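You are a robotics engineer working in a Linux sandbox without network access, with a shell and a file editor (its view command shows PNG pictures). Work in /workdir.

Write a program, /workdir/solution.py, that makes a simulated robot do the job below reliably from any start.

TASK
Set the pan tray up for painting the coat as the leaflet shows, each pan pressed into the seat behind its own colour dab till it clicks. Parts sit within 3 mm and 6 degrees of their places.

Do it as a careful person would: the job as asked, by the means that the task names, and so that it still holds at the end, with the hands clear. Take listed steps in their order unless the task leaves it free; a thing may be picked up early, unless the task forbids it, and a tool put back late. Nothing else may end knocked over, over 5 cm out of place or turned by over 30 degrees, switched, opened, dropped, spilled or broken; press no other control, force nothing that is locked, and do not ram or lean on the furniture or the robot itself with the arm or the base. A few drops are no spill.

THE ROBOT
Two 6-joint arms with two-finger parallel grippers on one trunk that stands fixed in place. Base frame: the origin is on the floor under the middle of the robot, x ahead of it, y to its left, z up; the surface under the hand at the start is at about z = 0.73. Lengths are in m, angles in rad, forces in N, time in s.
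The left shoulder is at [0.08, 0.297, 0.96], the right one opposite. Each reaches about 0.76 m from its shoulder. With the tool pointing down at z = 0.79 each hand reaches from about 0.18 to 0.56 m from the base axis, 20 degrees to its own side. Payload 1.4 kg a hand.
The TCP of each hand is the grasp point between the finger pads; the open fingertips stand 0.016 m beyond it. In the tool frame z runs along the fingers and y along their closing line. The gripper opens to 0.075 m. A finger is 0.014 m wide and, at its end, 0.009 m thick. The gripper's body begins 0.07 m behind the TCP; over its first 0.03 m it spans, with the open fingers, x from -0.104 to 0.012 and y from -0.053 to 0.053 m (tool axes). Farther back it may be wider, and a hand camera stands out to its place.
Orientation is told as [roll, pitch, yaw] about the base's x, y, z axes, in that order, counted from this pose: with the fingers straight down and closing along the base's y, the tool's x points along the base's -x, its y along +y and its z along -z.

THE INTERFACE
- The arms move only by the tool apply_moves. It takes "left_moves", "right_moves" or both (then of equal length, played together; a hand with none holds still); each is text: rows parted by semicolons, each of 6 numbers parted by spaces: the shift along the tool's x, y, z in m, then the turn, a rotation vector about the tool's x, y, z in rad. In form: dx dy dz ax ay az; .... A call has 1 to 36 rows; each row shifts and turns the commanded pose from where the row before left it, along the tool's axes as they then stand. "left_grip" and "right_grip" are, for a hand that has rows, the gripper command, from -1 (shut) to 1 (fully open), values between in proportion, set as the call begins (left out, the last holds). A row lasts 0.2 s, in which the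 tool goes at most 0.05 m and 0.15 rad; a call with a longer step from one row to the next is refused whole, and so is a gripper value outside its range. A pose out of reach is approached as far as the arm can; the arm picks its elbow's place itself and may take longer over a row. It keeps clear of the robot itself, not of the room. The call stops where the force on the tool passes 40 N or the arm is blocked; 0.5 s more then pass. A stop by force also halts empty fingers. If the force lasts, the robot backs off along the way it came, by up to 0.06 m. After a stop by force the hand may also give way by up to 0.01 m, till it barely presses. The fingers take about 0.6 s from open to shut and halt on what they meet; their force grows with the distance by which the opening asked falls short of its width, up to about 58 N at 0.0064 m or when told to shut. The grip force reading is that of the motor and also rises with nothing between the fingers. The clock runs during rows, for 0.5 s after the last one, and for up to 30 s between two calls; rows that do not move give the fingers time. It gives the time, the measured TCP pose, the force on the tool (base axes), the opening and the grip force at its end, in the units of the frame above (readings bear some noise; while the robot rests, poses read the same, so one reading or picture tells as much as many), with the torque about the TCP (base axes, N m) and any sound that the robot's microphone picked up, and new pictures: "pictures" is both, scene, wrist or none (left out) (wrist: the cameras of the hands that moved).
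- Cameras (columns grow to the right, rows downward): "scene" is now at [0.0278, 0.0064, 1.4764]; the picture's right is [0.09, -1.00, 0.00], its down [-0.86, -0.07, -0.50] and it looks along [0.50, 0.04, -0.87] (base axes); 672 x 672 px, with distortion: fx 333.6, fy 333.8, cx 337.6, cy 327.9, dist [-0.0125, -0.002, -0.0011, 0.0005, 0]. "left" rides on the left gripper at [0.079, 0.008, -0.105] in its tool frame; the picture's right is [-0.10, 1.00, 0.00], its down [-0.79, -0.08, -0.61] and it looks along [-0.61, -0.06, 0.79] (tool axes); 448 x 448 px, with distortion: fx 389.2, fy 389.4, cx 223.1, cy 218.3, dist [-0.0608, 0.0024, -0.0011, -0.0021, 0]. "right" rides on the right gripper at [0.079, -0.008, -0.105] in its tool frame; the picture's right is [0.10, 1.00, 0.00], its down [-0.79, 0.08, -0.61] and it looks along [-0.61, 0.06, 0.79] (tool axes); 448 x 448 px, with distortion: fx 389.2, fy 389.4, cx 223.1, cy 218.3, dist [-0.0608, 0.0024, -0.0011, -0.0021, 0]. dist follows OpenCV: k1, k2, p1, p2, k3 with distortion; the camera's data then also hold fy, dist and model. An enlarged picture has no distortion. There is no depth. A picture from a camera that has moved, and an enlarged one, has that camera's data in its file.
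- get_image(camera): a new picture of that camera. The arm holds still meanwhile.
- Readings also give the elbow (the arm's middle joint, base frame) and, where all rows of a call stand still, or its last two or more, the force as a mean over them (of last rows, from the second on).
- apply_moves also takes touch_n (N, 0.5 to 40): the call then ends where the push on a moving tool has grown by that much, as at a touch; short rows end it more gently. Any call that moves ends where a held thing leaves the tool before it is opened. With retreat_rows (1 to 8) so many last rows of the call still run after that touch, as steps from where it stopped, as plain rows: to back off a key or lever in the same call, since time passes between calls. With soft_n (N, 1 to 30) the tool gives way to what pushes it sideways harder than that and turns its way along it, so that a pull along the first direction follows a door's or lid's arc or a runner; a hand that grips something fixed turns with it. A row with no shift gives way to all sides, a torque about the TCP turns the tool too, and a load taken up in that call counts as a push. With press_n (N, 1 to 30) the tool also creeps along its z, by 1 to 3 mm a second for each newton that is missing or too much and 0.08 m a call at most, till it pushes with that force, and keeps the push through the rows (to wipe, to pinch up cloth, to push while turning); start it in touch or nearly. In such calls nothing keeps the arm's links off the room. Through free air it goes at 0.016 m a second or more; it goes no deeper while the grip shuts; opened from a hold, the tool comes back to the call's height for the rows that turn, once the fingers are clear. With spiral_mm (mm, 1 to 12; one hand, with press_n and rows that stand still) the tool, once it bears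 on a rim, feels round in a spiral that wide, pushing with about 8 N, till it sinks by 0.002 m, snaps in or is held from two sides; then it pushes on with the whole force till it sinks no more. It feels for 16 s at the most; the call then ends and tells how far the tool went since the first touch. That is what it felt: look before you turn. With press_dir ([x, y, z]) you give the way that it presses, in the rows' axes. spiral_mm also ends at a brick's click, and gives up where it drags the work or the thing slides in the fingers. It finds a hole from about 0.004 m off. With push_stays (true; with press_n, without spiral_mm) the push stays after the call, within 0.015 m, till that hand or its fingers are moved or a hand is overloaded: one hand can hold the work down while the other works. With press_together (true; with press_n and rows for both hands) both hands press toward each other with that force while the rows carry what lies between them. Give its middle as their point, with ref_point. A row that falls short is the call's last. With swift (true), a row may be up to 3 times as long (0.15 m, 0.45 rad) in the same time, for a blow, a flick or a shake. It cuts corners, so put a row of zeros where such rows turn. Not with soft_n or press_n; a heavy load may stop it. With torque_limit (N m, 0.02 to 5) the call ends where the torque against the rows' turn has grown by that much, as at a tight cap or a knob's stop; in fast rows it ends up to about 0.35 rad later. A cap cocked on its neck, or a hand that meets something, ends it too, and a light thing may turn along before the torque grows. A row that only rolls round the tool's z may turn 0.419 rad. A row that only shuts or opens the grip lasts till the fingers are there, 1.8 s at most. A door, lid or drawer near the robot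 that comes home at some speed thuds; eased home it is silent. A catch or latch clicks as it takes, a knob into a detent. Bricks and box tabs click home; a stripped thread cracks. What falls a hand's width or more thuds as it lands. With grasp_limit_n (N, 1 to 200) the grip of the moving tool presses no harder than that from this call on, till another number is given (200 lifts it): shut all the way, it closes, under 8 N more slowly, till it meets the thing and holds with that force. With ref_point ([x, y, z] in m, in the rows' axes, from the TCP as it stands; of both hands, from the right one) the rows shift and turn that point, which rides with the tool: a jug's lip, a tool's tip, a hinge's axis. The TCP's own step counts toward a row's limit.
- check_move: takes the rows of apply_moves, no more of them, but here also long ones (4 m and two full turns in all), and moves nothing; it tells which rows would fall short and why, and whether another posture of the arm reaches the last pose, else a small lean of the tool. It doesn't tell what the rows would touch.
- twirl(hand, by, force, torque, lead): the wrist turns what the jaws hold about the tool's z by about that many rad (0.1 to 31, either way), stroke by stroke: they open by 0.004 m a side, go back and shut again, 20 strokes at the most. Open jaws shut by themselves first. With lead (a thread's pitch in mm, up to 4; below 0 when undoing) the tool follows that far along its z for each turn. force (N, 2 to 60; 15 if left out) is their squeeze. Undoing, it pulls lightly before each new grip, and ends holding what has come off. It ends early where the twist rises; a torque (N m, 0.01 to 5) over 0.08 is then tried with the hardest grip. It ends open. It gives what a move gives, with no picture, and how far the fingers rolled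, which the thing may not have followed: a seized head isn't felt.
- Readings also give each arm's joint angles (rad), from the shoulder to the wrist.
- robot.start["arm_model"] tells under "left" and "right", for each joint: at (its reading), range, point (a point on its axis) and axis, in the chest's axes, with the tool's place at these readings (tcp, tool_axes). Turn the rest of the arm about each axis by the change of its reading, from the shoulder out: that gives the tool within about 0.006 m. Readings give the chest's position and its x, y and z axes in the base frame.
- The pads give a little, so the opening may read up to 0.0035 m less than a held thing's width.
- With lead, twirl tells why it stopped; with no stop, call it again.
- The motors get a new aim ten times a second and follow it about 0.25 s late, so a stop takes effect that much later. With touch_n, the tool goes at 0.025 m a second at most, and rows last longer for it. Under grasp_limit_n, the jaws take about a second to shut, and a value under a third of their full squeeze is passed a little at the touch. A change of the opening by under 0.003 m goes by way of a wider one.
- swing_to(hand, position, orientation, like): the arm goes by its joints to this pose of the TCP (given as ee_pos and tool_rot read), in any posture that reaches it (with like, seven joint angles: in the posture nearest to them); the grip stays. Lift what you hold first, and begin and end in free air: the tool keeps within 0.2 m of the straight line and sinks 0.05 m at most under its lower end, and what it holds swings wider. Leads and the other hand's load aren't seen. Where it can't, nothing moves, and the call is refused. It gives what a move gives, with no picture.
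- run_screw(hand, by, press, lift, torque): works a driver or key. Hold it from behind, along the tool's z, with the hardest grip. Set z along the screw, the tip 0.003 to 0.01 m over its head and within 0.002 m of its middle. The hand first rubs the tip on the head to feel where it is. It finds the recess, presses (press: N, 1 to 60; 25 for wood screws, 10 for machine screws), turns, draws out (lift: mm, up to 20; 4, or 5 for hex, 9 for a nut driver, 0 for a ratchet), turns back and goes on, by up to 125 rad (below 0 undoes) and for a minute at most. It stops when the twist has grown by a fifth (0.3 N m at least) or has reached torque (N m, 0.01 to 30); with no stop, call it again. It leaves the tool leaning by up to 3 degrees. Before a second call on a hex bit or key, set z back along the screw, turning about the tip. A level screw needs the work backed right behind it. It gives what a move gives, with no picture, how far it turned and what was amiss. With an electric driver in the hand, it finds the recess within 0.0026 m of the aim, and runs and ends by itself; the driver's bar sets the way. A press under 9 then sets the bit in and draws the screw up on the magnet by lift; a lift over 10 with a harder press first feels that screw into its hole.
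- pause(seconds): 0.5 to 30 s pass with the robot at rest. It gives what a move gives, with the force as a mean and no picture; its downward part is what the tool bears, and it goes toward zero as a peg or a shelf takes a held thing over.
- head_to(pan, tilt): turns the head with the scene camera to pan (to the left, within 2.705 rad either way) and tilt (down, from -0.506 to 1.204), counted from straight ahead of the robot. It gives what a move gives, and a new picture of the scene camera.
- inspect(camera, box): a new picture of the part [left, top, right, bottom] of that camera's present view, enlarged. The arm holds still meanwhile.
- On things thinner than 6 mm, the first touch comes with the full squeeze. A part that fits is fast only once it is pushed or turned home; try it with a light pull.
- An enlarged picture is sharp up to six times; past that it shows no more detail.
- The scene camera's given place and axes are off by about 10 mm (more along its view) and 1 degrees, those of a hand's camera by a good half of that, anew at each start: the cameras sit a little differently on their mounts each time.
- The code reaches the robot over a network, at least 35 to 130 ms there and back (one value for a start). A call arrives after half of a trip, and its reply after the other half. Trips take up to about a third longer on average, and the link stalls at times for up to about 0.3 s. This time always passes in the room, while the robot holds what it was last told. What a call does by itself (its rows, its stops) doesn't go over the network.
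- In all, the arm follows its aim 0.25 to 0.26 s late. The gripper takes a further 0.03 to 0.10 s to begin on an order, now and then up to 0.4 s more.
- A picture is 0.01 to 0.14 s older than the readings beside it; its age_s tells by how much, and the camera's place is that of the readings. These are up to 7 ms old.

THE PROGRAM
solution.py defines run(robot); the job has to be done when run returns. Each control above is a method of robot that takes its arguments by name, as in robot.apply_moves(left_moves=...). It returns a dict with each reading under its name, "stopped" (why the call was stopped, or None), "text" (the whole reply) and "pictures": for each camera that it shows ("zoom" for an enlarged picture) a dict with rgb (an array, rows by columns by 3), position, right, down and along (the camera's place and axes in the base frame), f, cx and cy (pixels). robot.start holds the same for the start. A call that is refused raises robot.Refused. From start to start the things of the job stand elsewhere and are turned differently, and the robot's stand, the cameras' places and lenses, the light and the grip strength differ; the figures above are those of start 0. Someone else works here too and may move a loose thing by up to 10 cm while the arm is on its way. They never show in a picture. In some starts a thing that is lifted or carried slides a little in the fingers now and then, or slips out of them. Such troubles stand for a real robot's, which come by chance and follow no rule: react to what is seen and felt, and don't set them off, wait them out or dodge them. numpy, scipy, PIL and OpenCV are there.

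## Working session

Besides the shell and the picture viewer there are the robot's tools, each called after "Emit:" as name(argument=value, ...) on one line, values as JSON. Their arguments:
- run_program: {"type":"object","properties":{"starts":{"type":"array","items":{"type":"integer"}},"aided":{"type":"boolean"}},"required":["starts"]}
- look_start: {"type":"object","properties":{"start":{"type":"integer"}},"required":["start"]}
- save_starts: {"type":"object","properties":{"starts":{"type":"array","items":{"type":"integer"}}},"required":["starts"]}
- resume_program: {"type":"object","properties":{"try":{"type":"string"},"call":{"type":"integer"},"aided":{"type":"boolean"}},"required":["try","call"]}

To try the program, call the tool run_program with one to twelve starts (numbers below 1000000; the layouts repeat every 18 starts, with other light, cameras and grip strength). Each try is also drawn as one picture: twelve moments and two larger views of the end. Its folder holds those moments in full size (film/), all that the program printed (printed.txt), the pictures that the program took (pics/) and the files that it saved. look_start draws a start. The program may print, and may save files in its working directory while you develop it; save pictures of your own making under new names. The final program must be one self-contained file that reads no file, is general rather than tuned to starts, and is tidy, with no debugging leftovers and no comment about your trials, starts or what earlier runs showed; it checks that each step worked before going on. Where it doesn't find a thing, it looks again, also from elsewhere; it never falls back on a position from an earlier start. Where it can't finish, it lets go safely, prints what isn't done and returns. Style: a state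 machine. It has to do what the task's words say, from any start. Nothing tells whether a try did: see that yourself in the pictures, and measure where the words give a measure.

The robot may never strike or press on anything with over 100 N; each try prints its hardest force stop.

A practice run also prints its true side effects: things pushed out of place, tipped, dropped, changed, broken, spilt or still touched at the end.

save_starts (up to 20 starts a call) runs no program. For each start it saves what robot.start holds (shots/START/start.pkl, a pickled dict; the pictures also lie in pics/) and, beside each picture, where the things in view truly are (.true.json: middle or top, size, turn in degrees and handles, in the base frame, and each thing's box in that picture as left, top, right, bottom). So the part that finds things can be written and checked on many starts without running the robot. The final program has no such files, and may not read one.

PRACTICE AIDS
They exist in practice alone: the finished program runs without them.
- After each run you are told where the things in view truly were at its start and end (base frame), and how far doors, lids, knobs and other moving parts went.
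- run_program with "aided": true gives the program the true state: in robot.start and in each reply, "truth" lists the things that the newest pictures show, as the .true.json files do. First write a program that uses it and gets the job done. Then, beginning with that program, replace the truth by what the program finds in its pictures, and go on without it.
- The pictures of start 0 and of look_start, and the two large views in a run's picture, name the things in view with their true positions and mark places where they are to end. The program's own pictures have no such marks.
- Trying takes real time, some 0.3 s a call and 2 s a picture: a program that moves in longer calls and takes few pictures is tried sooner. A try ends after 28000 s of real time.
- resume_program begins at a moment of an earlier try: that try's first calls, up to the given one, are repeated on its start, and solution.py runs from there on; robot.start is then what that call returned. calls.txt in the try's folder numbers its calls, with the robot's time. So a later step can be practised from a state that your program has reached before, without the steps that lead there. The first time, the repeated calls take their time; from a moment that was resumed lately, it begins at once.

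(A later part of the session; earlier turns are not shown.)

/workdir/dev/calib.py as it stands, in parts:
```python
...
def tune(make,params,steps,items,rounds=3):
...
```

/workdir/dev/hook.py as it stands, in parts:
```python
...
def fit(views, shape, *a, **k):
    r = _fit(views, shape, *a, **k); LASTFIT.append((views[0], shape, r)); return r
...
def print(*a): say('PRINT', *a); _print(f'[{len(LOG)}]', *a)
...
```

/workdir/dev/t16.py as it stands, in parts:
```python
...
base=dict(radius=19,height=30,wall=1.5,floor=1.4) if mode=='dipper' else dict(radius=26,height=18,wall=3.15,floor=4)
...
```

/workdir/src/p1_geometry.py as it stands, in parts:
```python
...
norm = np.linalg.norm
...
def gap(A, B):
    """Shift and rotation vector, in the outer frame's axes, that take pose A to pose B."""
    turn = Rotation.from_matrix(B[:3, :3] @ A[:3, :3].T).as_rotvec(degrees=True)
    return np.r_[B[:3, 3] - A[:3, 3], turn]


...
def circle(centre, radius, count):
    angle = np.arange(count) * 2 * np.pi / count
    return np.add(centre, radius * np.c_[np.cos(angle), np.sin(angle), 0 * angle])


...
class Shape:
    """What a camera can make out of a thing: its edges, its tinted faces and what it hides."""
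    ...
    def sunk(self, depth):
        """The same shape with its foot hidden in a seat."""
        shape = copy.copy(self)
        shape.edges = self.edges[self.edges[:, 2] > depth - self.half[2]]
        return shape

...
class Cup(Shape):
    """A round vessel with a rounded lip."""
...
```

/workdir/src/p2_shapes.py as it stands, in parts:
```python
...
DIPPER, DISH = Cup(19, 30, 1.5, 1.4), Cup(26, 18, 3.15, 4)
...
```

```bash
cd /workdir; cat src/p7*.py
```

```text
# ----------------------------------------------------------------------------- the state machine

HEAD_AIMS = [(0.0, 1.05), (-0.15, 0.95), (0.15, 1.15)]
LOOKOUTS = [(-250, -1), (230, 1), (-20, 1), (-480, -1)]     # along the mat, and which arm looks from there
TRIES = 10                                  # mishaps with one part before it is given up
# Where a part is offered to its seat, one after the other: along the tool's x and y.
OFFERS = [(0, 0), (0, 0), (-1.5, 0), (1.5, 0), (0, 1.5), (0, -1.5), (-3, 0), (3, 0)]
ARM_ERROR = (10, 10, 6, 1.7, 1.7, 1.7)      # how far a hand may be from where it is thought to be


class Job:
    """Each state does one step, checks it, and gives the next state."""

    def __init__(self, robot):
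        self.robot = robot
        self.arms = [Arm(robot, "left"), Arm(robot, "right")]
        self.world = self.part = self.leg = self.arm = self.scene = None
        self.mend = pose()                  # takes the scene camera's told pose to its true one
        self.grip = None                    # the pose of the held part in the tool frame
        self.offers = 0                     # how often the held part has missed its seat
        self.mishaps = 0                    # since the last part went home
        self.surveyed = False               # whether the table was looked over since a part was last moved

    def run(self):
        state = self.start
        while state:
            try:
                state = state()
            except (Trouble, self.robot.Refused) as trouble:
                print(f"{self.part.name if self.part else 'Looking'}: {trouble}")
                self.mishaps += 1
                state = self.recover if self.world and self.mishaps < 3 * TRIES else self.finish

    # States.

    def start(self):
        """Swings the arms out of the way, and finds the tray, the leaflet and the colour dabs."""
        for arm in self.arms:
            arm.follow([arm.rest])
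        for pan, down in HEAD_AIMS:
            self.scene = View(self.robot.head_to(pan=pan, tilt=down)["pictures"]["scene"])
            rough = find_tray(self.scene)
            if rough is None:
                continue
            views = self.zooms(rough)
            seen = refine_tray(views, rough)
            if seen is None:
                continue
            tray = pose((*seen[:2, 3], MAT_TOP), Z * gap(pose(), seen)[5])
            self.mend = tray @ inv(seen)
            for view in views + [self.scene]:
                view.camera = self.mend @ view.told
                take_light(view, tray)
            self.world = World(tray, find_leaflet(views, tray), read_dabs(views[0], tray))
            self.world.search(views)
            return self.choose
        return self.finish

    def survey(self):
        """Looks over the table again with the arms out of the way."""
        world = self.world
        self.park()
        views = self.zooms(world.mat)
        world.follow_tray(views)
        for part in world.parts:
            if part.T is not None and not part.clicked:
                world.track(views, part)
        world.search(views)
        self.surveyed = True
        return self.choose

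    def seek(self):
        """Looks for a missing part with the hands' cameras."""
        world = self.world
        for along, side in LOOKOUTS:
            self.arm = next(arm for arm in self.arms if arm.side == side)
            self.park(but=self.arm)
            x, y, _ = world.mat[:3, 3]
            self.travel(pose((max(x - 170, 280), y + along, MAT_TOP + 170), DOWN), OPEN)
            view = self.arm.see()
            self.take_bearing(view)
            take_light(view, world.mat)
            view.hide(self.things()[:1])
            world.search([view])
            if self.part.T is not None:
                break
        return self.choose

    def choose(self):
        """Takes the leaflet's next step, and plans how to carry its part."""
        self.part = self.leg = None
        if not all(arm.fixes for arm in self.arms):
            return self.calibrate
        part = self.part = next((part for part in self.world.parts if not part.home and part.tries < TRIES), None)
        if part is None:
            return self.finish if self.surveyed else self.survey
        if part.T is None:
            part.tries += 1
            return self.seek if self.surveyed and part.tries % 2 else self.survey
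        if part.post:
            return self.revisit
        self.leg = plan_leg(self.world, self.arms, part)
        if self.leg is None:
            part.tries += 2
            raise Trouble("no hand can get hold of it")
        self.arm = self.leg.arm
        self.park(but=self.arm)
        return self.approach

    def calibrate(self):
        """Measures an arm's camera mount against its fingers, and the arm against the tray."""
        arm = self.arm = next(arm for arm in self.arms[::-1] if not arm.fixes)
        self.park(but=arm)
        x, y, _ = self.world.tray[:3, 3]
        for ahead, aside in ((0, 20), (-25, 50), (-10, -20)):
            self.travel(pose((min(x - 50, 440) + ahead, y + aside * arm.side, MAT_TOP + 90), DOWN), OPEN)
            view = arm.see()
            arm.mount = find_mount(view, arm.mount, arm.width)
            view.camera = arm.tool @ arm.mount
            if any(self.take_bearing(view, doubt=doubt) for doubt in (1, 1.6, 2.2)):
                return self.choose
        raise Trouble(f"the {arm.name} hand's camera does not make out the tray")

    def approach(self):
        """Brings the hand over the part and finds the part there."""
        self.travel(raised(self.leg.start @ self.leg.hold, 38), self.leg.opening)
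        self.spot(reach=1)
        return self.grasp

    def grasp(self):
        """Lowers the fingers round the part and shuts them."""
        arm, part, leg = self.arm, self.part, self.leg
        aim = likest(part.shape, part.T, leg.start) @ leg.hold
        tips = apply(aim, np.array([(7, 0, 16), (-7, 0, 16)]))[:, 2].min()
        arm.steer(raised(aim, apply(part.T, part.bulk)[:, 2].max() + 6 - tips), 2, 4)
        self.spot(reach=0.3)
        leg.start = likest(part.shape, part.T, leg.start)
        arm.steer(leg.start @ leg.hold, min(1.5, leg.play / 3), 0.9)
        planned = inv(leg.hold)
        grip = moved(planned, gap(planned, inv(arm.tool) @ leg.start) * (1, 0, 1, 0, 1, 0))
        arm.grip(0)
        self.surveyed = False
        if abs(arm.width - leg.width + 1.5) > 4:
            raise Trouble("the fingers did not close on it")
        self.grip, part.T, self.offers, arm.clicked = grip, None, 0, False
        return self.carry

    def carry(self):
        arm, leg = self.arm, self.leg
        arm.lift(18)
        self.feel(arm.see())
        self.travel(leg.end @ inv(self.grip))
        return self.line_up if leg.last else self.set_down

    def line_up(self):
        """Steers the part to just over its seat, by pictures that show both."""
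        arm, part, leg = self.arm, self.part, self.leg
        for _ in range(5):
            view = arm.see()
            self.feel(view)
            if not self.take_bearing(view) and not self.take_bearing(view, doubt=1.6):
                raise Trouble("the hand's camera does not make out the tray")
            over = raised(leg.end, part.depth + 5)
            miss = gap(arm.tool @ self.grip, over)
            if norm(miss[:2]) < 2.5 and abs(miss[2]) < 4.5 and norm(miss[3:]) < 2.5:
                break
            arm.steer(over @ inv(self.grip), 1.2, 3)
        return self.press

    def press(self):
        """Lowers the part into its seat. A pan is pressed till it clicks; the others only drop in."""
        arm, part, leg = self.arm, self.part, self.leg
        aim = leg.end @ inv(self.grip)
        aside = aim[:3, :2] @ OFFERS[self.offers] * (1, 1, 0)
        arm.sink(pose(aside) @ aim, 20 if part.shape is PAN else 14, 12)
        sunk = False
        if not arm.clicked:
            view = arm.see()
            self.feel(view)
            sunk = self.take_bearing(view) and -part.off_goal(arm.tool @ self.grip)[2] < part.depth / 2
        if sunk and part.shape is PAN:
            arm.sink(arm.tool, 32, 20)
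        arm.relax()
        if arm.clicked or sunk and part.shape is not PAN:
            return self.release
        self.offers += 1
        if self.offers == len(OFFERS):
            raise Trouble("it does not go into its seat")
        arm.lift(6)
        return self.line_up

    def set_down(self):
        """Stands the part on the mat."""
        arm, part, leg = self.arm, self.part, self.leg
        self.feel(arm.see())
        arm.steer(raised(leg.end, 10) @ inv(self.grip), 3, 3)
        arm.sink(leg.end @ inv(self.grip), 12, 10)
        arm.relax()
        part.relays += 1
        return self.release

    def release(self):
        """Opens the fingers as far as there is room, and draws them up clear of the part."""
        arm, part, leg = self.arm, self.part, self.leg
        obstacles = self.world.obstacles()
        tool = leg.end @ inv(self.grip)
        room = [clearance(obstacles, raised(tool, 2)[None], hand_cloud(leg.width + 2 * play), 2)[0] for play in PLAYS]
        part.T, part.clicked, self.grip = leg.end, arm.clicked and leg.last, None
        arm.grip(leg.width + 2 * max(play for play, left in zip(PLAYS, room) if left >= min(room[0], 1.5)))
        self.withdraw()
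        return self.check if leg.last else self.survey

    def revisit(self):
        """Goes back for a close look at a part that may have left its seat."""
        self.arm, tool = self.part.post
        self.park(but=self.arm)
        self.travel(tool, OPEN)
        return self.check

    def check(self):
        """Sees whether the part sits in its seat."""
        arm, part = self.arm, self.part
        view = arm.see()
        known = self.take_bearing(view)
        T, support = self.find(view, 2)
        part.home = part.clicked or known and support > 0.55 and part.sits(T)
        if part.home:
            part.T, part.post, self.mishaps = part.goal, (arm, arm.tool), 0
        else:
            print(f"{part.name}: it does not sit in its seat")
            part.T, part.post = T if support > 0.55 else None, None
            part.tries += 1
        return self.choose

    def recover(self):
        """Frees the hand after a mishap: what it still holds goes back to where it was taken from."""
        arm, part, leg = self.arm, self.part, self.leg
        if part:
            part.tries += 1
        if leg and (part.T is not None or self.grip is not None):
            part.failed.append((arm, leg.start @ leg.hold))
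        if self.grip is not None and arm.width > leg.width - 5:
            if arm.clicked:
                return self.release
            arm.lift(18)
            leg.end, leg.last = leg.start, False
            self.travel(leg.end @ inv(self.grip))
            return self.set_down
        self.grip = None
        if arm:
            self.let_go()
        return self.survey

    def finish(self):
        """Clears the hands away and tells what is left undone."""
        if self.world is None:
            print("Not done: the tray was not found.")
            return None
        try:
            if self.arm:
                self.let_go()
            self.park()
        except (Trouble, self.robot.Refused) as trouble:
            print(f"Not done: the arms are not parked; {trouble}")
        for part in self.world.parts:
            if not part.home:
                print(f"Not done: {part.name} is not in its place.")
        return None

    # Helpers.

    def zooms(self, mat):
        """Enlarged pictures of the scene camera that together show the table."""
        views = []
        for spot in ((0, 160, 0), (30, -290, 0)):
            middle = self.scene.project(apply(mat, np.array([spot])))[0].clip(135, self.scene.size - 135)
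            box = [int(edge) for edge in np.r_[middle - 135, middle + 135]]
            view = View(self.robot.inspect(camera="scene", box=box)["pictures"]["zoom"])
            view.camera = self.mend @ view.told
            take_light(view, mat)
            views.append(view)
        return views

    def park(self, but=None):
        for arm in self.arms:
            if arm is not but and norm(arm.tool[:3, 3] - arm.rest[:3, 3]) > 40:
                arm.follow(arm.route(arm.rest, self.world.obstacles(), hand_cloud(arm.width), 18))

    def travel(self, goal, opening=None):
        """Takes the hand, and what it holds, to a pose or as near over it as is safe."""
        arm = self.arm
        if self.grip is None:
            cloud, margin = np.r_[hand_cloud(arm.width), hand_cloud(opening)], 18
        else:
            cloud, margin = np.r_[hand_cloud(arm.width), np.insert(apply(self.grip, self.part.bulk), 3, 0, axis=1)], 12
        arm.follow(arm.route(goal, self.world.obstacles(), cloud, margin), opening=opening)

    def withdraw(self):
        """Draws the hand straight up from between the parts."""
        arm = self.arm
        clear = arm.tool[2, 3] + 26
        for _ in range(3):
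            if arm.tool[2, 3] < clear:
                arm.lift(clear + 5 - arm.tool[2, 3])

    def let_go(self):
        """Opens shut fingers, after lowering what they hold till it stands, and draws a low hand up."""
        arm = self.arm
        if self.grip is not None:
            arm.sink(arm.tool, 12, 10)
        arm.relax()
        if arm.opening == 0 and arm.width > 3:
            arm.grip(arm.width + 7)
        if arm.tool[2, 3] < MAT_TOP + 70:
            self.withdraw()

    def things(self, but=None):
        """The hand and the parts, as (pose, shape)."""
        arm = self.arm
        found = [(arm.tool, hand_shape(arm.width))]
        found += [(part.T, part.shape) for part in self.world.parts if part.T is not None and part is not but]
        if self.grip is not None and self.part is not but:
            found.append((arm.tool @ self.grip, self.part.shape))
        return found

    def take_bearing(self, view, shape=TRAY, doubt=1):
        """Learns where the hand truly is from the tray, or the brush stands, if the picture shows them well."""
        arm = self.arm
        known, least = (self.world.tray, 0.72) if shape is TRAY else (self.world.mat, 0.6)
        view.hide(self.things())
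        T, support, _ = locate(view, shape, known, doubt * np.array(ARM_ERROR))
        if support > least:
            arm.learn(known @ inv(T) @ arm.tool)
            view.camera = arm.tool @ arm.mount
        return support > least

    def find(self, view, reach):
        """The part's pose and its support, in a picture whose camera's place is well known."""
        part = self.part
        view.hide(self.things(but=part))
        seated = norm(part.off_goal(part.T)[:3]) < 12
        if part.shape is BRUSH:
            T = likest(BRUSH, pose((*part.T[:2, 3], part.goal[2, 3]), part.T[:3, :3]), part.T) if seated else part.T
            return locate(view, BRUSH, T, (reach, reach, 0.1, 0.1, 0.1, 2))[:2]
        return locate(view, part.look.sunk(part.depth) if seated else part.look, part.T, (reach, reach, 4, 5, 5, 5))[:2]

    def spot(self, reach):
        """Finds the part under the hand. With no better landmark near, it tells where the hand truly is."""
        arm, part, world = self.arm, self.part, self.world
        view, place = arm.see(), part.T[:2, 3]
        on_stands = part.shape is BRUSH and part.T[2, 3] > MAT_TOP + 10
        if self.take_bearing(view) if world.on_tray(part.T) else on_stands and self.take_bearing(view, STANDS):
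            part.T, support = self.find(view, 5 * reach)
        else:
            view.hide(self.things(but=part))
            lean = 7 if world.uneven(part, part.T) else 1.5
            seen, support, _ = locate(view, part.look, part.T, reach * np.array((10, 10, 6, lean, lean, 6)))
            if norm(seen[:2, 3] - place) > 12 and not part.tries:
                raise Trouble("it seems to have been moved")
            if support > 0.45:
                part.T = world.laid(part, pose((*place, 0), seen[:3, :3]))
                arm.learn(part.T @ inv(seen) @ arm.tool)
        if support <= 0.45:
            part.T = None
            part.sought.append(place)
            raise Trouble("it is not where it was")

    def feel(self, view):
        """Measures how the held part sits in the fingers, and so follows it if it slides."""
        arm, part = self.arm, self.part
        if arm.width < self.leg.width - 5:
            raise Trouble("it has slipped from the fingers")
        view.hide(self.things(but=part))
        held = arm.tool @ self.grip
        spread = (1.5, 1.5, 0.1, 0.3, 0.3, 1.5) if part.shape is BRUSH else (0.7, 0.7, 0.7, 1, 1, 1)
        seen, support, _ = fit([view], part.look, held, spread)
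        if support < 0.7:
            slid, better, _ = locate(view, part.look, held, (3, 0.5, 3, 0.7, 5, 0.7), arm.tool[:3, :3])
            seen = slid if better > support + 0.18 else seen
        self.grip = inv(arm.tool) @ seen


def run(robot):
    Job(robot).run()
```

```bash
cd /workdir; cat dev/hook.py dev/lib.py dev/data.py dev/t1.py dev/t5.py dev/t13.py dev/t16.py dev/calib.py; ls runs dev shots
```

```text
# ======================= development hook =======================
import pickle, time, traceback, os
np.set_printoptions(suppress=True, linewidth=200, precision=2)
LOG = []; TRACE = []; JOB = [None]; PIC = [0]; T0 = time.time()
def say(*a):
    TRACE.append(f"[{len(LOG)} t{next((l[2]['time_s'] for l in LOG[::-1] if 'time_s' in l[2]),0)}] " + ' '.join(str(x) for x in a))
class Proxy:
    def __init__(s, robot): s._r = robot; s.start = robot.start; s.Refused = robot.Refused
    def __getattr__(s, name):
        def call(**k):
            r = getattr(s._r, name)(**k)
            light = dict(r); light['pictures'] = {c: {a: b for a, b in p.items() if a != 'rgb'} for c, p in r.get('pictures', {}).items()}
            LOG.append((name, k, light))
            if r.get('pictures'): PIC[0] = len(LOG)
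            extra = [l for l in r.get('text', '').split('\n') if l.strip() and not any(l.startswith(p) for p in ('time_s', 'left', 'right', 'chest', 'head pan', 'stopped'))]
            if name == 'apply_moves' and (r.get('stopped') or 'press_n' in k or 'touch_n' in k or 'heard' in r.get('text', '') or any('short' in l for l in extra)):
                arm = 'left' if 'left_moves' in k else 'right'
                say('  MOVE', {a: b for a, b in k.items() if 'moves' not in a and a != 'press_dir'}, 'F', r[arm + '_contact_force'], 'w', r[arm + '_width'], (r.get('stopped') or '')[:110], ' | '.join(extra)[:400])
            return r
        return call
def overlay(view, items, name):
    k = 2; im = cv2.resize(np.uint8(255 * (view.rgb / 255.) ** 0.7), None, fx=k, fy=k, interpolation=cv2.INTER_CUBIC)
    cols = [(255, 0, 0), (0, 200, 0), (0, 120, 255), (255, 0, 255), (255, 160, 0)]
    for j, (shape, T) in enumerate(items):
        for u, w in view.outline(shape, T)[1]:
            cv2.circle(im, (int(((u + .5) * k - .5) * 16), int(((w + .5) * k - .5) * 16)), 18, cols[j % 5], -1, cv2.LINE_AA, 4)
    cv2.imwrite(f'ov_{PIC[0]:04d}_{name}.jpg', im[..., ::-1], [cv2.IMWRITE_JPEG_QUALITY, 85])
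LASTFIT = []; _fit = fit
def fit(views, shape, *a, **k):
    r = _fit(views, shape, *a, **k); LASTFIT.append((views[0], shape, r)); return r
SNAP = []
def snap(job, name):
    w = job.world
    SNAP.append(dict(name=name, call=len(LOG), pic=PIC[0], grip=job.grip, part=w.parts.index(job.part) if job.part else None,
                     arm=job.arm.name if job.arm else None, tool=job.arm.tool if job.arm else None, mount=job.arm.mount if job.arm else None,
                     width=job.arm.width if job.arm else None, Ts=[p.T for p in w.parts] if w else None, homes=[p.home for p in w.parts] if w else None,
                     tray=w and w.tray, leg=None if job.leg is None else {k: v for k, v in vars(job.leg).items() if k != 'arm'}))
def wrap(name):
    f = getattr(Job, name)
    def g(job, *a, **k):
        LASTFIT.clear(); before = job.grip; tb = job.arm.tool if job.arm else None; snap(job, 'in ' + name)
        try:
            return f(job, *a, **k)
        finally:
            try: report(job, name, before, tb)
            except Exception: say('report failed', traceback.format_exc()[-300:])
            snap(job, name)
    setattr(Job, name, g)
def report(job, name, before, tb):
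    arm, part, leg = job.arm, job.part, job.leg
    best = lambda shape: max((x for x in LASTFIT if (x[1].half == part.shape.half).all()), key=lambda x: x[2][1], default=None)
    if name in ('start', 'survey') and job.world:
        say(name, 'tray', job.world.tray[:2, 3], 'missing', [p.name for p in job.world.parts if p.T is None], 'doubted', [p.name for p in job.world.parts if p.post and not p.home])
        for j, v in enumerate({id(x[0]): x[0] for x in LASTFIT if x[0] is not job.scene}.values()):
            overlay(v, [(p.shape, p.T) for p in job.world.parts if p.T is not None] + [(TRAY, job.world.tray), (LEAFLET, job.world.leaflet)], f'{name}{j}')
    elif name == 'choose' and part and leg and part.T is not None:
        a, b = leg.start @ leg.hold, leg.end @ leg.hold
        say(f"== {part.name} at {part.T[:3,3].round(0)} tilt {tilt(part.T):.0f}: {leg.arm.name} c{leg.cost:.1f} w{leg.width:.0f}/{leg.opening:.0f} lean {180-tilt(a):.0f} slack {slack(posture(leg.arm.side,a)):.0f},{slack(posture(leg.arm.side,b)):.0f}", '' if leg.last else f'via {leg.end[:3,3].round(0)}')
    elif name == 'take_bearing':
        b = max((x for x in LASTFIT if x[1] in (TRAY, STANDS)), key=lambda x: x[2][1])
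        say('  bearing' + (' stands' if b[1] is STANDS else ''), f'{b[2][1]:.2f}', 'd', gap(tb, arm.tool).round(1), '' if job.grip is None else f'off {-part.off_goal(arm.tool @ job.grip).round(1)}')
        overlay(b[0], [(b[1], job.world.tray if b[1] is TRAY else job.world.mat)], 'tray')
    elif name == 'spot':
        b = best(part.shape)
        say('  spot', f'{b[2][1]:.2f}', 'd', gap(tb, arm.tool).round(1), 'err', arm.error(arm.read).round(1))
        overlay(b[0], [(part.look, b[2][0])], 'spot')
    elif name == 'feel' and LASTFIT:
        b = best(part.shape)
        say('  feel', f'{b[2][1]:.2f}', 'w', round(arm.width, 1), 'grip-plan', gap(inv(leg.hold), job.grip).round(1) if job.grip is not None else None)
        overlay(b[0], [(part.look, b[2][0])], 'feel')
    elif name == 'check':
        b = best(part.shape)
        if b and part.T is not None:
            pass
        if b:
            say('  check', f'{b[2][1]:.2f}', 'off', -part.off_goal(b[2][0]).round(1), 'home', part.home); overlay(b[0], [(part.look, b[2][0])], 'check')
    elif name == 'calibrate':
        say('  mount', arm.mount[:3, 3] - CAMERA * (1, arm.side, 1))
    elif name == 'press' and job.grip is not None:
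        say('  pressed:', 'clicked', arm.clicked, 'offers', job.offers)
    else:
        say(' ', name)
for _n in ('start', 'survey', 'seek', 'choose', 'take_bearing', 'spot', 'feel', 'check', 'calibrate', 'press', 'recover', 'finish', 'revisit'):
    if hasattr(Job, _n): wrap(_n)
_sink = Arm.sink
def sink(arm, T, *a):
    n = len(LOG); _sink(arm, T, *a); say('  sink', len(LOG) - n, 'miss', gap(T, arm.tool)[:3].round(1), 'lead', arm.lead[:3].round(1), 'Fz', arm.reply[arm.name + '_contact_force'][2])
Arm.sink = sink
_print = print
def print(*a): say('PRINT', *a); _print(f'[{len(LOG)}]', *a)
def run(robot):
    job = Job(Proxy(robot))
    try:
        if 'prepare' in globals(): prepare(job)
        job.run()
    except Exception:
        print(traceback.format_exc())
    finally:
        open('trace.txt', 'w').write('\n'.join(TRACE))
        w = job.world
        pickle.dump(dict(log=LOG, snap=SNAP, tray=w and w.mat, leaflet=w and w.leaflet, tones=w and [p.tone for p in w.parts], mend=job.mend), open('log.pkl', 'wb'))
        _print('real', round(time.time() - T0), 'calls', len(LOG), 'sim', LOG[-1][2].get('time_s'))
import glob,pickle,json,sys,time
for _f in sorted(glob.glob('/workdir/src/p[0-9]*.py')): exec(compile(open(_f).read(),_f,'exec'))
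sys.path.insert(0,'/workdir/dev')
from mont import mont
np.set_printoptions(suppress=True,linewidth=200,precision=2)
def load(run): return pickle.load(open(glob.glob(f'/workdir/runs/{run}/log.pkl')[0],'rb'))
def draw(view,items,k=2,gamma=0.7,crop=None):
    im=cv2.resize(np.uint8(255*(view.rgb/255.)**gamma),None,fx=k,fy=k,interpolation=cv2.INTER_CUBIC)
    cols=[(255,0,0),(0,200,0),(0,120,255),(255,0,255),(255,160,0)]
    for j,(shape,T) in enumerate(items):
        for u,w in view.outline(shape,T)[1]:
            cv2.circle(im,(int(((u+.5)*k-.5)*16),int(((w+.5)*k-.5)*16)),18,cols[j%5],-1,cv2.LINE_AA,4)
    if crop is not None:
        u,w=(np.array(crop[:2])*k).astype(int);r=int(crop[2]*k)
        im=cv2.copyMakeBorder(im,r,r,r,r,0)[max(w,0):max(w,0)+2*r,max(u,0):max(u,0)+2*r]
    return im
def ortho(view,T,ext,res=0.1,grid=5,gamma=0.6):
    "picture rectified onto the plane z=0 of pose T"
    A,B=np.meshgrid(np.arange(ext[0],ext[1],res),np.arange(ext[2],ext[3],res))
    im=view.sample(view.project(apply(T,np.stack([A,B,0*A],-1).reshape(-1,3))).reshape(*A.shape,2),view.rgb)
    im=np.uint8(255*(im/255.)**gamma).copy();o=im.copy()
    for x in np.arange(np.ceil(ext[0]/grid)*grid,ext[1],grid): cv2.line(o,(int(round((x-ext[0])/res)),0),(int(round((x-ext[0])/res)),9999),(255,0,0) if x==0 else (0,200,255),1)
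    for x in np.arange(np.ceil(ext[2]/grid)*grid,ext[3],grid): cv2.line(o,(0,int(round((x-ext[2])/res))),(9999,int(round((x-ext[2])/res))),(255,0,0) if x==0 else (0,200,255),1)
    return cv2.addWeighted(im,.55,o,.45,0)
def stack(ims,out):
    w=max(i.shape[1] for i in ims)
    cv2.imwrite(out,np.vstack([cv2.copyMakeBorder(i,0,4,0,w-i.shape[1],0) for i in ims])[...,::-1])
def runview(run,call,camera=None,D=None):
    D=D or load(run);r=D['log'][call-1][2];name=list(r['pictures'])[0];p=dict(r['pictures'][name])
    k=sum(len(l[2]['pictures']) for l in D['log'][:call-1])
    f=sorted((f for f in glob.glob(f'/workdir/runs/{run}/pics/*.png') if '/000_' not in f),key=lambda f:int(f.split('/')[-1].split('_')[0]))[k];p['rgb']=cv2.imread(f)[...,::-1].copy()
    return View(p,camera)
from lib import *
_c={}
def loadc(run):
    if run not in _c: _c[run]=load(run)
    return _c[run]
def worldof(D,s):
    w=World(D['tray'],D['leaflet'],D['tones'][:10])
    for p,T,h in zip(w.parts,s['Ts'],s['homes']): p.T=T;p.home=h
    return w
def cases(pattern,name):
    "yields (run, snap before, snap after, view factory, world)"
    for d in sorted(glob.glob('/workdir/runs/'+pattern)):
        run=d.split('/')[-1]
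        try: D=loadc(run)
        except Exception: continue
        S=D['snap']
        for i,s in enumerate(S):
            if s['name']=='in '+name:
                a=next(t for t in S[i:] if t['name']==name)
                yield run,s,a,D
def viewof(run,s,a,D,but=None,tool=None,held=True):
    w=worldof(D,s);tool=s['tool'] if tool is None else tool
    v=runview(run,a['pic'],tool@a['mount'],D)
    th=[(tool,hand_shape(s['width']))]+[(p.T,p.shape) for i,p in enumerate(w.parts) if p.T is not None and i!=but]
    if s['grip'] is not None and but!=s['part']: th.append((tool@s['grip'],w.parts[s['part']].shape))
    v.hide(th);take_light(v,w.mat)
    return v,w
from c4 import *
cams=pickle.load(open('cams.pkl','rb'))
NAMES=['white','lemon yellow','chestnut orange','crimson red','rose pink','violet','ultramarine blue','olive green','umber brown','black']
def truename(i,p): return NAMES[i]+' pan' if i<10 else ['steel dipper','steel dipper','mixing dish','black brush rest','blue sable brush','yellow sable brush'][i-10]
def truthpose(t):
    return pose(np.array(t['centre'])*1000,Z*(90 if 'sable' in t['name'] else t['yaw']+90))
def world_for(s):
    log,tr=survey(s);TR=pose(np.r_[np.array(tr['pan tray'][0]['centre'][:2])*1000,738])
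    vs=[View(log[i][2]['pictures']['zoom'],cams[s]) for i in (3,4)]
    w=World(TR,find_leaflet(vs,TR),[WHITE]*10);take_light(vs[0],TR);w=World(TR,w.leaflet,read_dabs(vs[0],TR))
    return log,tr,vs,w
if __name__=='__main__':
  ims=[]
  for s in map(int,sys.argv[1:]):
    t0=time.time();log,tr,vs,w=world_for(s)
    v0=View(log[2][2]['pictures']['scene']);T=find_tray(v0);t1=time.time()
    w.search(vs)
    L=inv(w.tray)@w.leaflet
    out=f'{s} t {t1-t0:.1f} {time.time()-t1:.1f} tray {None if T is None else gap(w.tray,T).round(0)} leaf {L[:3,3].round(0)} {Rotation.from_matrix(L[:3,:3]).as_euler("xyz",degrees=True).round(0)}'
    errs=[]
    for i,p in enumerate(w.parts):
        if p.T is None: out+=f'\n    MISSING {p.name}';continue
        t=min(tr[truename(i,p)],key=lambda t:norm(truthpose(t)[:3,3]-p.T[:3,3]));g=gap(likest(p.shape,truthpose(t),p.T),p.T);tt=t['tilt']%90
        errs.append(norm(g[:3]))
        if norm(g[:3])>3 or abs(g[5])>5 or abs(tilt(p.T)-tt)>3: out+=f'\n    {p.name} {g.round(1)} tilt {tilt(p.T):.0f} true {tt}'
    print(out,'max',np.round(max(errs),1),flush=True)
    pickle.dump((w.tray,w.leaflet,[p.T for p in w.parts]),open(f'/tmp/world{s}.pkl','wb'))
    ims+=[draw(v,[(p.shape,p.T) for p in w.parts if p.T is not None]+[(LEAFLET,w.leaflet)]) for v in vs]
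  mont(ims[:4],'/tmp/a.png',2,800)
from t1 import *
class FR: pass
def true_world(s):
    log,tr=survey(s);TR=pose(np.r_[np.array(tr['pan tray'][0]['centre'][:2])*1000,738])
    _,leaf,Ts=pickle.load(open(f'/tmp/world{s}.pkl','rb'))
    w=World(TR,leaf,[WHITE]*10)
    for i,p in enumerate(w.parts):
        t=tr[truename(i,p)][1 if i==11 else 0];p.T=truthpose(t)
        if 3<t['tilt']<60:
            tips=pose(p.T[:3,3])@TIPS@pose(turn=p.T[:3,:3]);tips=tips[abs(tilt(tips)-t['tilt'])<2.1];p.T=tips[w.rise(p,tips).argmin()]
    r=FR();r.start=log[0][2]
    return w,[Arm(r,'left'),Arm(r,'right')]
def desc(leg):
    a,b=leg.start@leg.hold,leg.end@leg.hold
    return f"{leg.arm.name[0]} c{leg.cost:.1f} w{leg.width:.0f}/{leg.opening:.0f} lean {180-tilt(a):.0f} slack {slack(posture(leg.arm.side,a)):.0f},{slack(posture(leg.arm.side,b)):.0f}"+('' if leg.last else f' via {leg.end[:2,3].round(0)}')
if __name__=='__main__':
  for s in map(int,sys.argv[1:]):
    w,arms=true_world(s);print('L',s,w.tray[:2,3]);t0=time.time();out=[]
    for i,p in enumerate(w.parts):
        o=f'{i}:'
        for k in range(3):
            leg=plan_leg(w,arms,p)
            if leg is None: o+=f' NONE {p.T[:3,3]}';break
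            o+=' ['+desc(leg)+']';p.T=leg.end;p.relays+=1
            if leg.last: break
        p.T=p.goal
        if 'via' in o or 'NONE' in o or leg.cost>7 or len(sys.argv)==2: print('  ',o,flush=True)
    print('  t',round(time.time()-t0,1))
from data import *
last=None;W=float(sys.argv[2])
for run,s,a,D in cases(sys.argv[1],'feel'):
    k=s['part']
    if a['grip'] is None: continue
    key=(run,k,s['leg']['cost'],round(s['leg']['start'][0,3],2))
    if key!=last:
        print();print(run[9:],k,a['pic'],'lean',round(180-tilt(s['tool'])),end=' ');G=s['grip'];last=key;n=0
    n+=1
    if n>4: continue
    s=dict(s,width=s['width']+W)
    v,w=viewof(run,s,a,D,but=k);p=w.parts[k];held=s['tool']@G;R=s['tool'][:3,:3]
    sp=(.7,.7,.7,1,1,1) if n==1 else (.7,.1,.7,.15,1,.15)
    if k>13: sp=(1.5,.7 if n==1 else .1,.1,.3,.3,1 if n==1 else .15)
    T,sup,sd=fit([v],p.look,held,sp,frame=R)
    T2,sup2,_=locate(v,p.look,held,(3,.3,3,.3,4,.3),frame=R) if sup<.8 else (T,0,0)
    g=gap(G,inv(s['tool'])@T);g2=gap(G,inv(s['tool'])@T2)
    print(f'|{sup*100:.0f} {g[0]:.1f} {g[2]:.1f} r{g[4]:.0f}'+(f' ({sup2*100:.0f} {g2[0]:.1f} {g2[2]:.1f} r{g2[4]:.0f})' if sup2>sup+.08 else ''),end='')
    G=inv(s['tool'])@T
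from calib import *
mode=sys.argv[1];items=[];n=0;ks=(10,11) if mode=='dipper' else (12,)
for run,s,a,D in cases('015*','take_bearing'):
    for k in ks:
        if a['homes'][k] and a['part']!=k or a['part']==k and a['grip'] is None and a['Ts'][k] is not None and a['Ts'][k][2,3]>756:
            v,w=viewof(run,a,a,D,but=k);p=w.parts[k]
            if v.share(p.shape,p.goal)>.9 and fit([v],TRAY,w.tray,(.1,.1,.1,.03,.03,.03),reaches=(1.5,))[1]>.75: items.append((v,p.goal,(.25,.25,.05,.1,.1,1)))
items=items[::len(items)//28+1];print(len(items))
base=dict(radius=19,height=30,wall=1.5,floor=1.4) if mode=='dipper' else dict(radius=26,height=18,wall=3.15,floor=4)
S=DIPPER if mode=='dipper' else DISH
print(np.round([gap(T,fit([v],S.sunk(4.7),T,(2,2,4,5,5,5))[0])[2] for v,T,_ in items],1))
mont([draw(v,[(S.sunk(4.7),fit([v],S.sunk(4.7),T,sp)[0])],k=5,crop=(*v.project(T[:3,3]),70)) for v,T,sp in items[::len(items)//8]][:8],f'/tmp/{mode}.png',4,480)
from data import *
def score(v,shape,T,spread,prior):
    T,sup,_=fit([v],shape,T,spread,prior,reaches=(3,2,1.5,1.5))
    pts,px,n=v.outline(shape,T);off,sure=v.edges_near(px,n,1.5)
    return T,np.mean(sure*np.exp(-off**2/(2*.5**2))),sup
def tune(make,params,steps,items,rounds=3):
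    def ev(p):
        sh=make(**p);r=[score(v,sh,T,sp,T) for v,T,sp in items];return np.mean([x[1] for x in r]),np.mean([x[2] for x in r]),[x[0] for x in r]
    best=ev(params);print('start',params,round(best[0],3),round(best[1],3),flush=True)
    for rd in range(rounds):
        for k,st in steps.items():
            for sg in (1,-1):
                moved_=False
                while True:
                    p=dict(params);p[k]=round(p[k]+sg*st/(1+rd),3);r=ev(p)
                    if r[0]>best[0]+0.0005: best,params,moved_=r,p,True
                    else: break
                if moved_: break
        print(params,round(best[0],3),round(best[1],3),flush=True)
    return params,best[2]
dev:
ba.py
c10.py
c3.py
c4.py
c5.py
c6.py
c7.py
c8.py
c9.py
cal1.pkl
cal1.py
cal2.py
calib.py
cams.pkl
data.py
e1.py
e2.py
e3.py
e4.py
explib.py
geo0.py
hook.py
jt.py
kin.py
kin0.py
lib.py
mont.py
mv.py
names.py
t1.py
t10.py
t11.py
t12.py
t13.py
t14.py
t15.py
t16.py
t2.py
t3.py
t4.py
t5.py
t6.py
t7.py
t8.py
t9.py
truth.json
truth2.json
vis0.py
x1.py
x2.py
x3.py
xbase.py

runs:
002_start0
003_start0
004_start0
004_start1
004_start2
004_start3
004_start4
004_start5
004_start6
004_start7
004_start8
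005_start10
005_start11
005_start12
005_start13
005_start14
005_start15
005_start16
005_start17
005_start9
006_start0
007_start12
008_start0
009_start0
010_start0
011_start0
012_start0
013_start0
014_start0
014_start12
014_start2
014_start6
015_start0
015_start16
015_start6
015_start8

shots:
0
1
10
11
12
13
14
15
16
17
2
3
4
5
6
7
8
9
```

```bash
cd /workdir/dev; cat > t17.py <<'E'
exec(open('t16.py').read().split("S=DIPPER")[0])
class Cup2(Cup):
    def __init__(s,radius,height,wall,floor,lip):
        Cup.__init__(s,radius,height,wall,floor); s.lipr=lip
    def seen_from(self, eye):
        radius, _, top = self.half
        out = circle((0, 0, 0), 1, int(2 * np.pi * radius / self.step))
        along = np.cross(Z, out)
        lip = out * (self.lipr - self.wall / 2) + Z * (top - self.wall / 2)
        grazing = np.cross(along, eye - lip)
        grazing /= norm(grazing, axis=1)[:, None]
        found = [np.hstack(Shape.seen_from(self,eye))]
        for normals in (grazing, -grazing):
            clear = (normals[:, 2] > -0.3) & ((eye[2] > top) | (out @ eye > radius))
            found.append(np.c_[lip + normals * self.wall / 2, along][clear])
        if eye[2] > top:
            floor = out * (radius - self.wall) + Z * self.floor
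            mouth = floor + (eye - floor) * (top - self.floor) / (eye[2] - self.floor)
            found.append(np.c_[floor, along][norm(mouth[:, :2], axis=1) < radius - self.wall - 0.5])
        return np.hsplit(np.concatenate(found), 2)
base['lip']=19
p,_=tune(lambda **k:Cup2(**k).sunk(4.7),base,dict(radius=.15,lip=.15,wall=.2,height=.6,floor=.5),items,rounds=2)
S=Cup2(**p).sunk(4.7)
print(np.round([gap(T,fit([v],S,T,(2,2,4,5,5,5))[0])[2] for v,T,_ in items],1))
print(np.round([gap(T,fit([v],DIPPER.sunk(4.7),T,(2,2,4,5,5,5))[0])[2] for v,T,_ in items],1))
E
OMP_NUM_THREADS=1 timeout 550 python3 t17.py dipper
```

```text
20
start {'radius': 19, 'height': 30, 'wall': 1.5, 'floor': 1.4, 'lip': 19} 0.393 0.571
{'radius': 19.3, 'height': 29.4, 'wall': 1.3, 'floor': 1.4, 'lip': 19.45} 0.548 0.747
{'radius': 19.225, 'height': 29.4, 'wall': 1.4, 'floor': 1.65, 'lip': 19.525} 0.573 0.762
[ 0.6  0.5  0.7  0.7  0.3  0.2  0.1  0.3  0.4  0.1 -1.7 -1.3  0.3 -1.2 -0.2 -0.1 -1.5 -0.   0.5  0.2]
[ 3.1  3.1  1.8  3.5  3.1  2.2  2.8  2.1  3.1  1.6  0.1  0.7  1.5  1.1  0.8  0.2  0.2  0.3 -2.   3.3]
```

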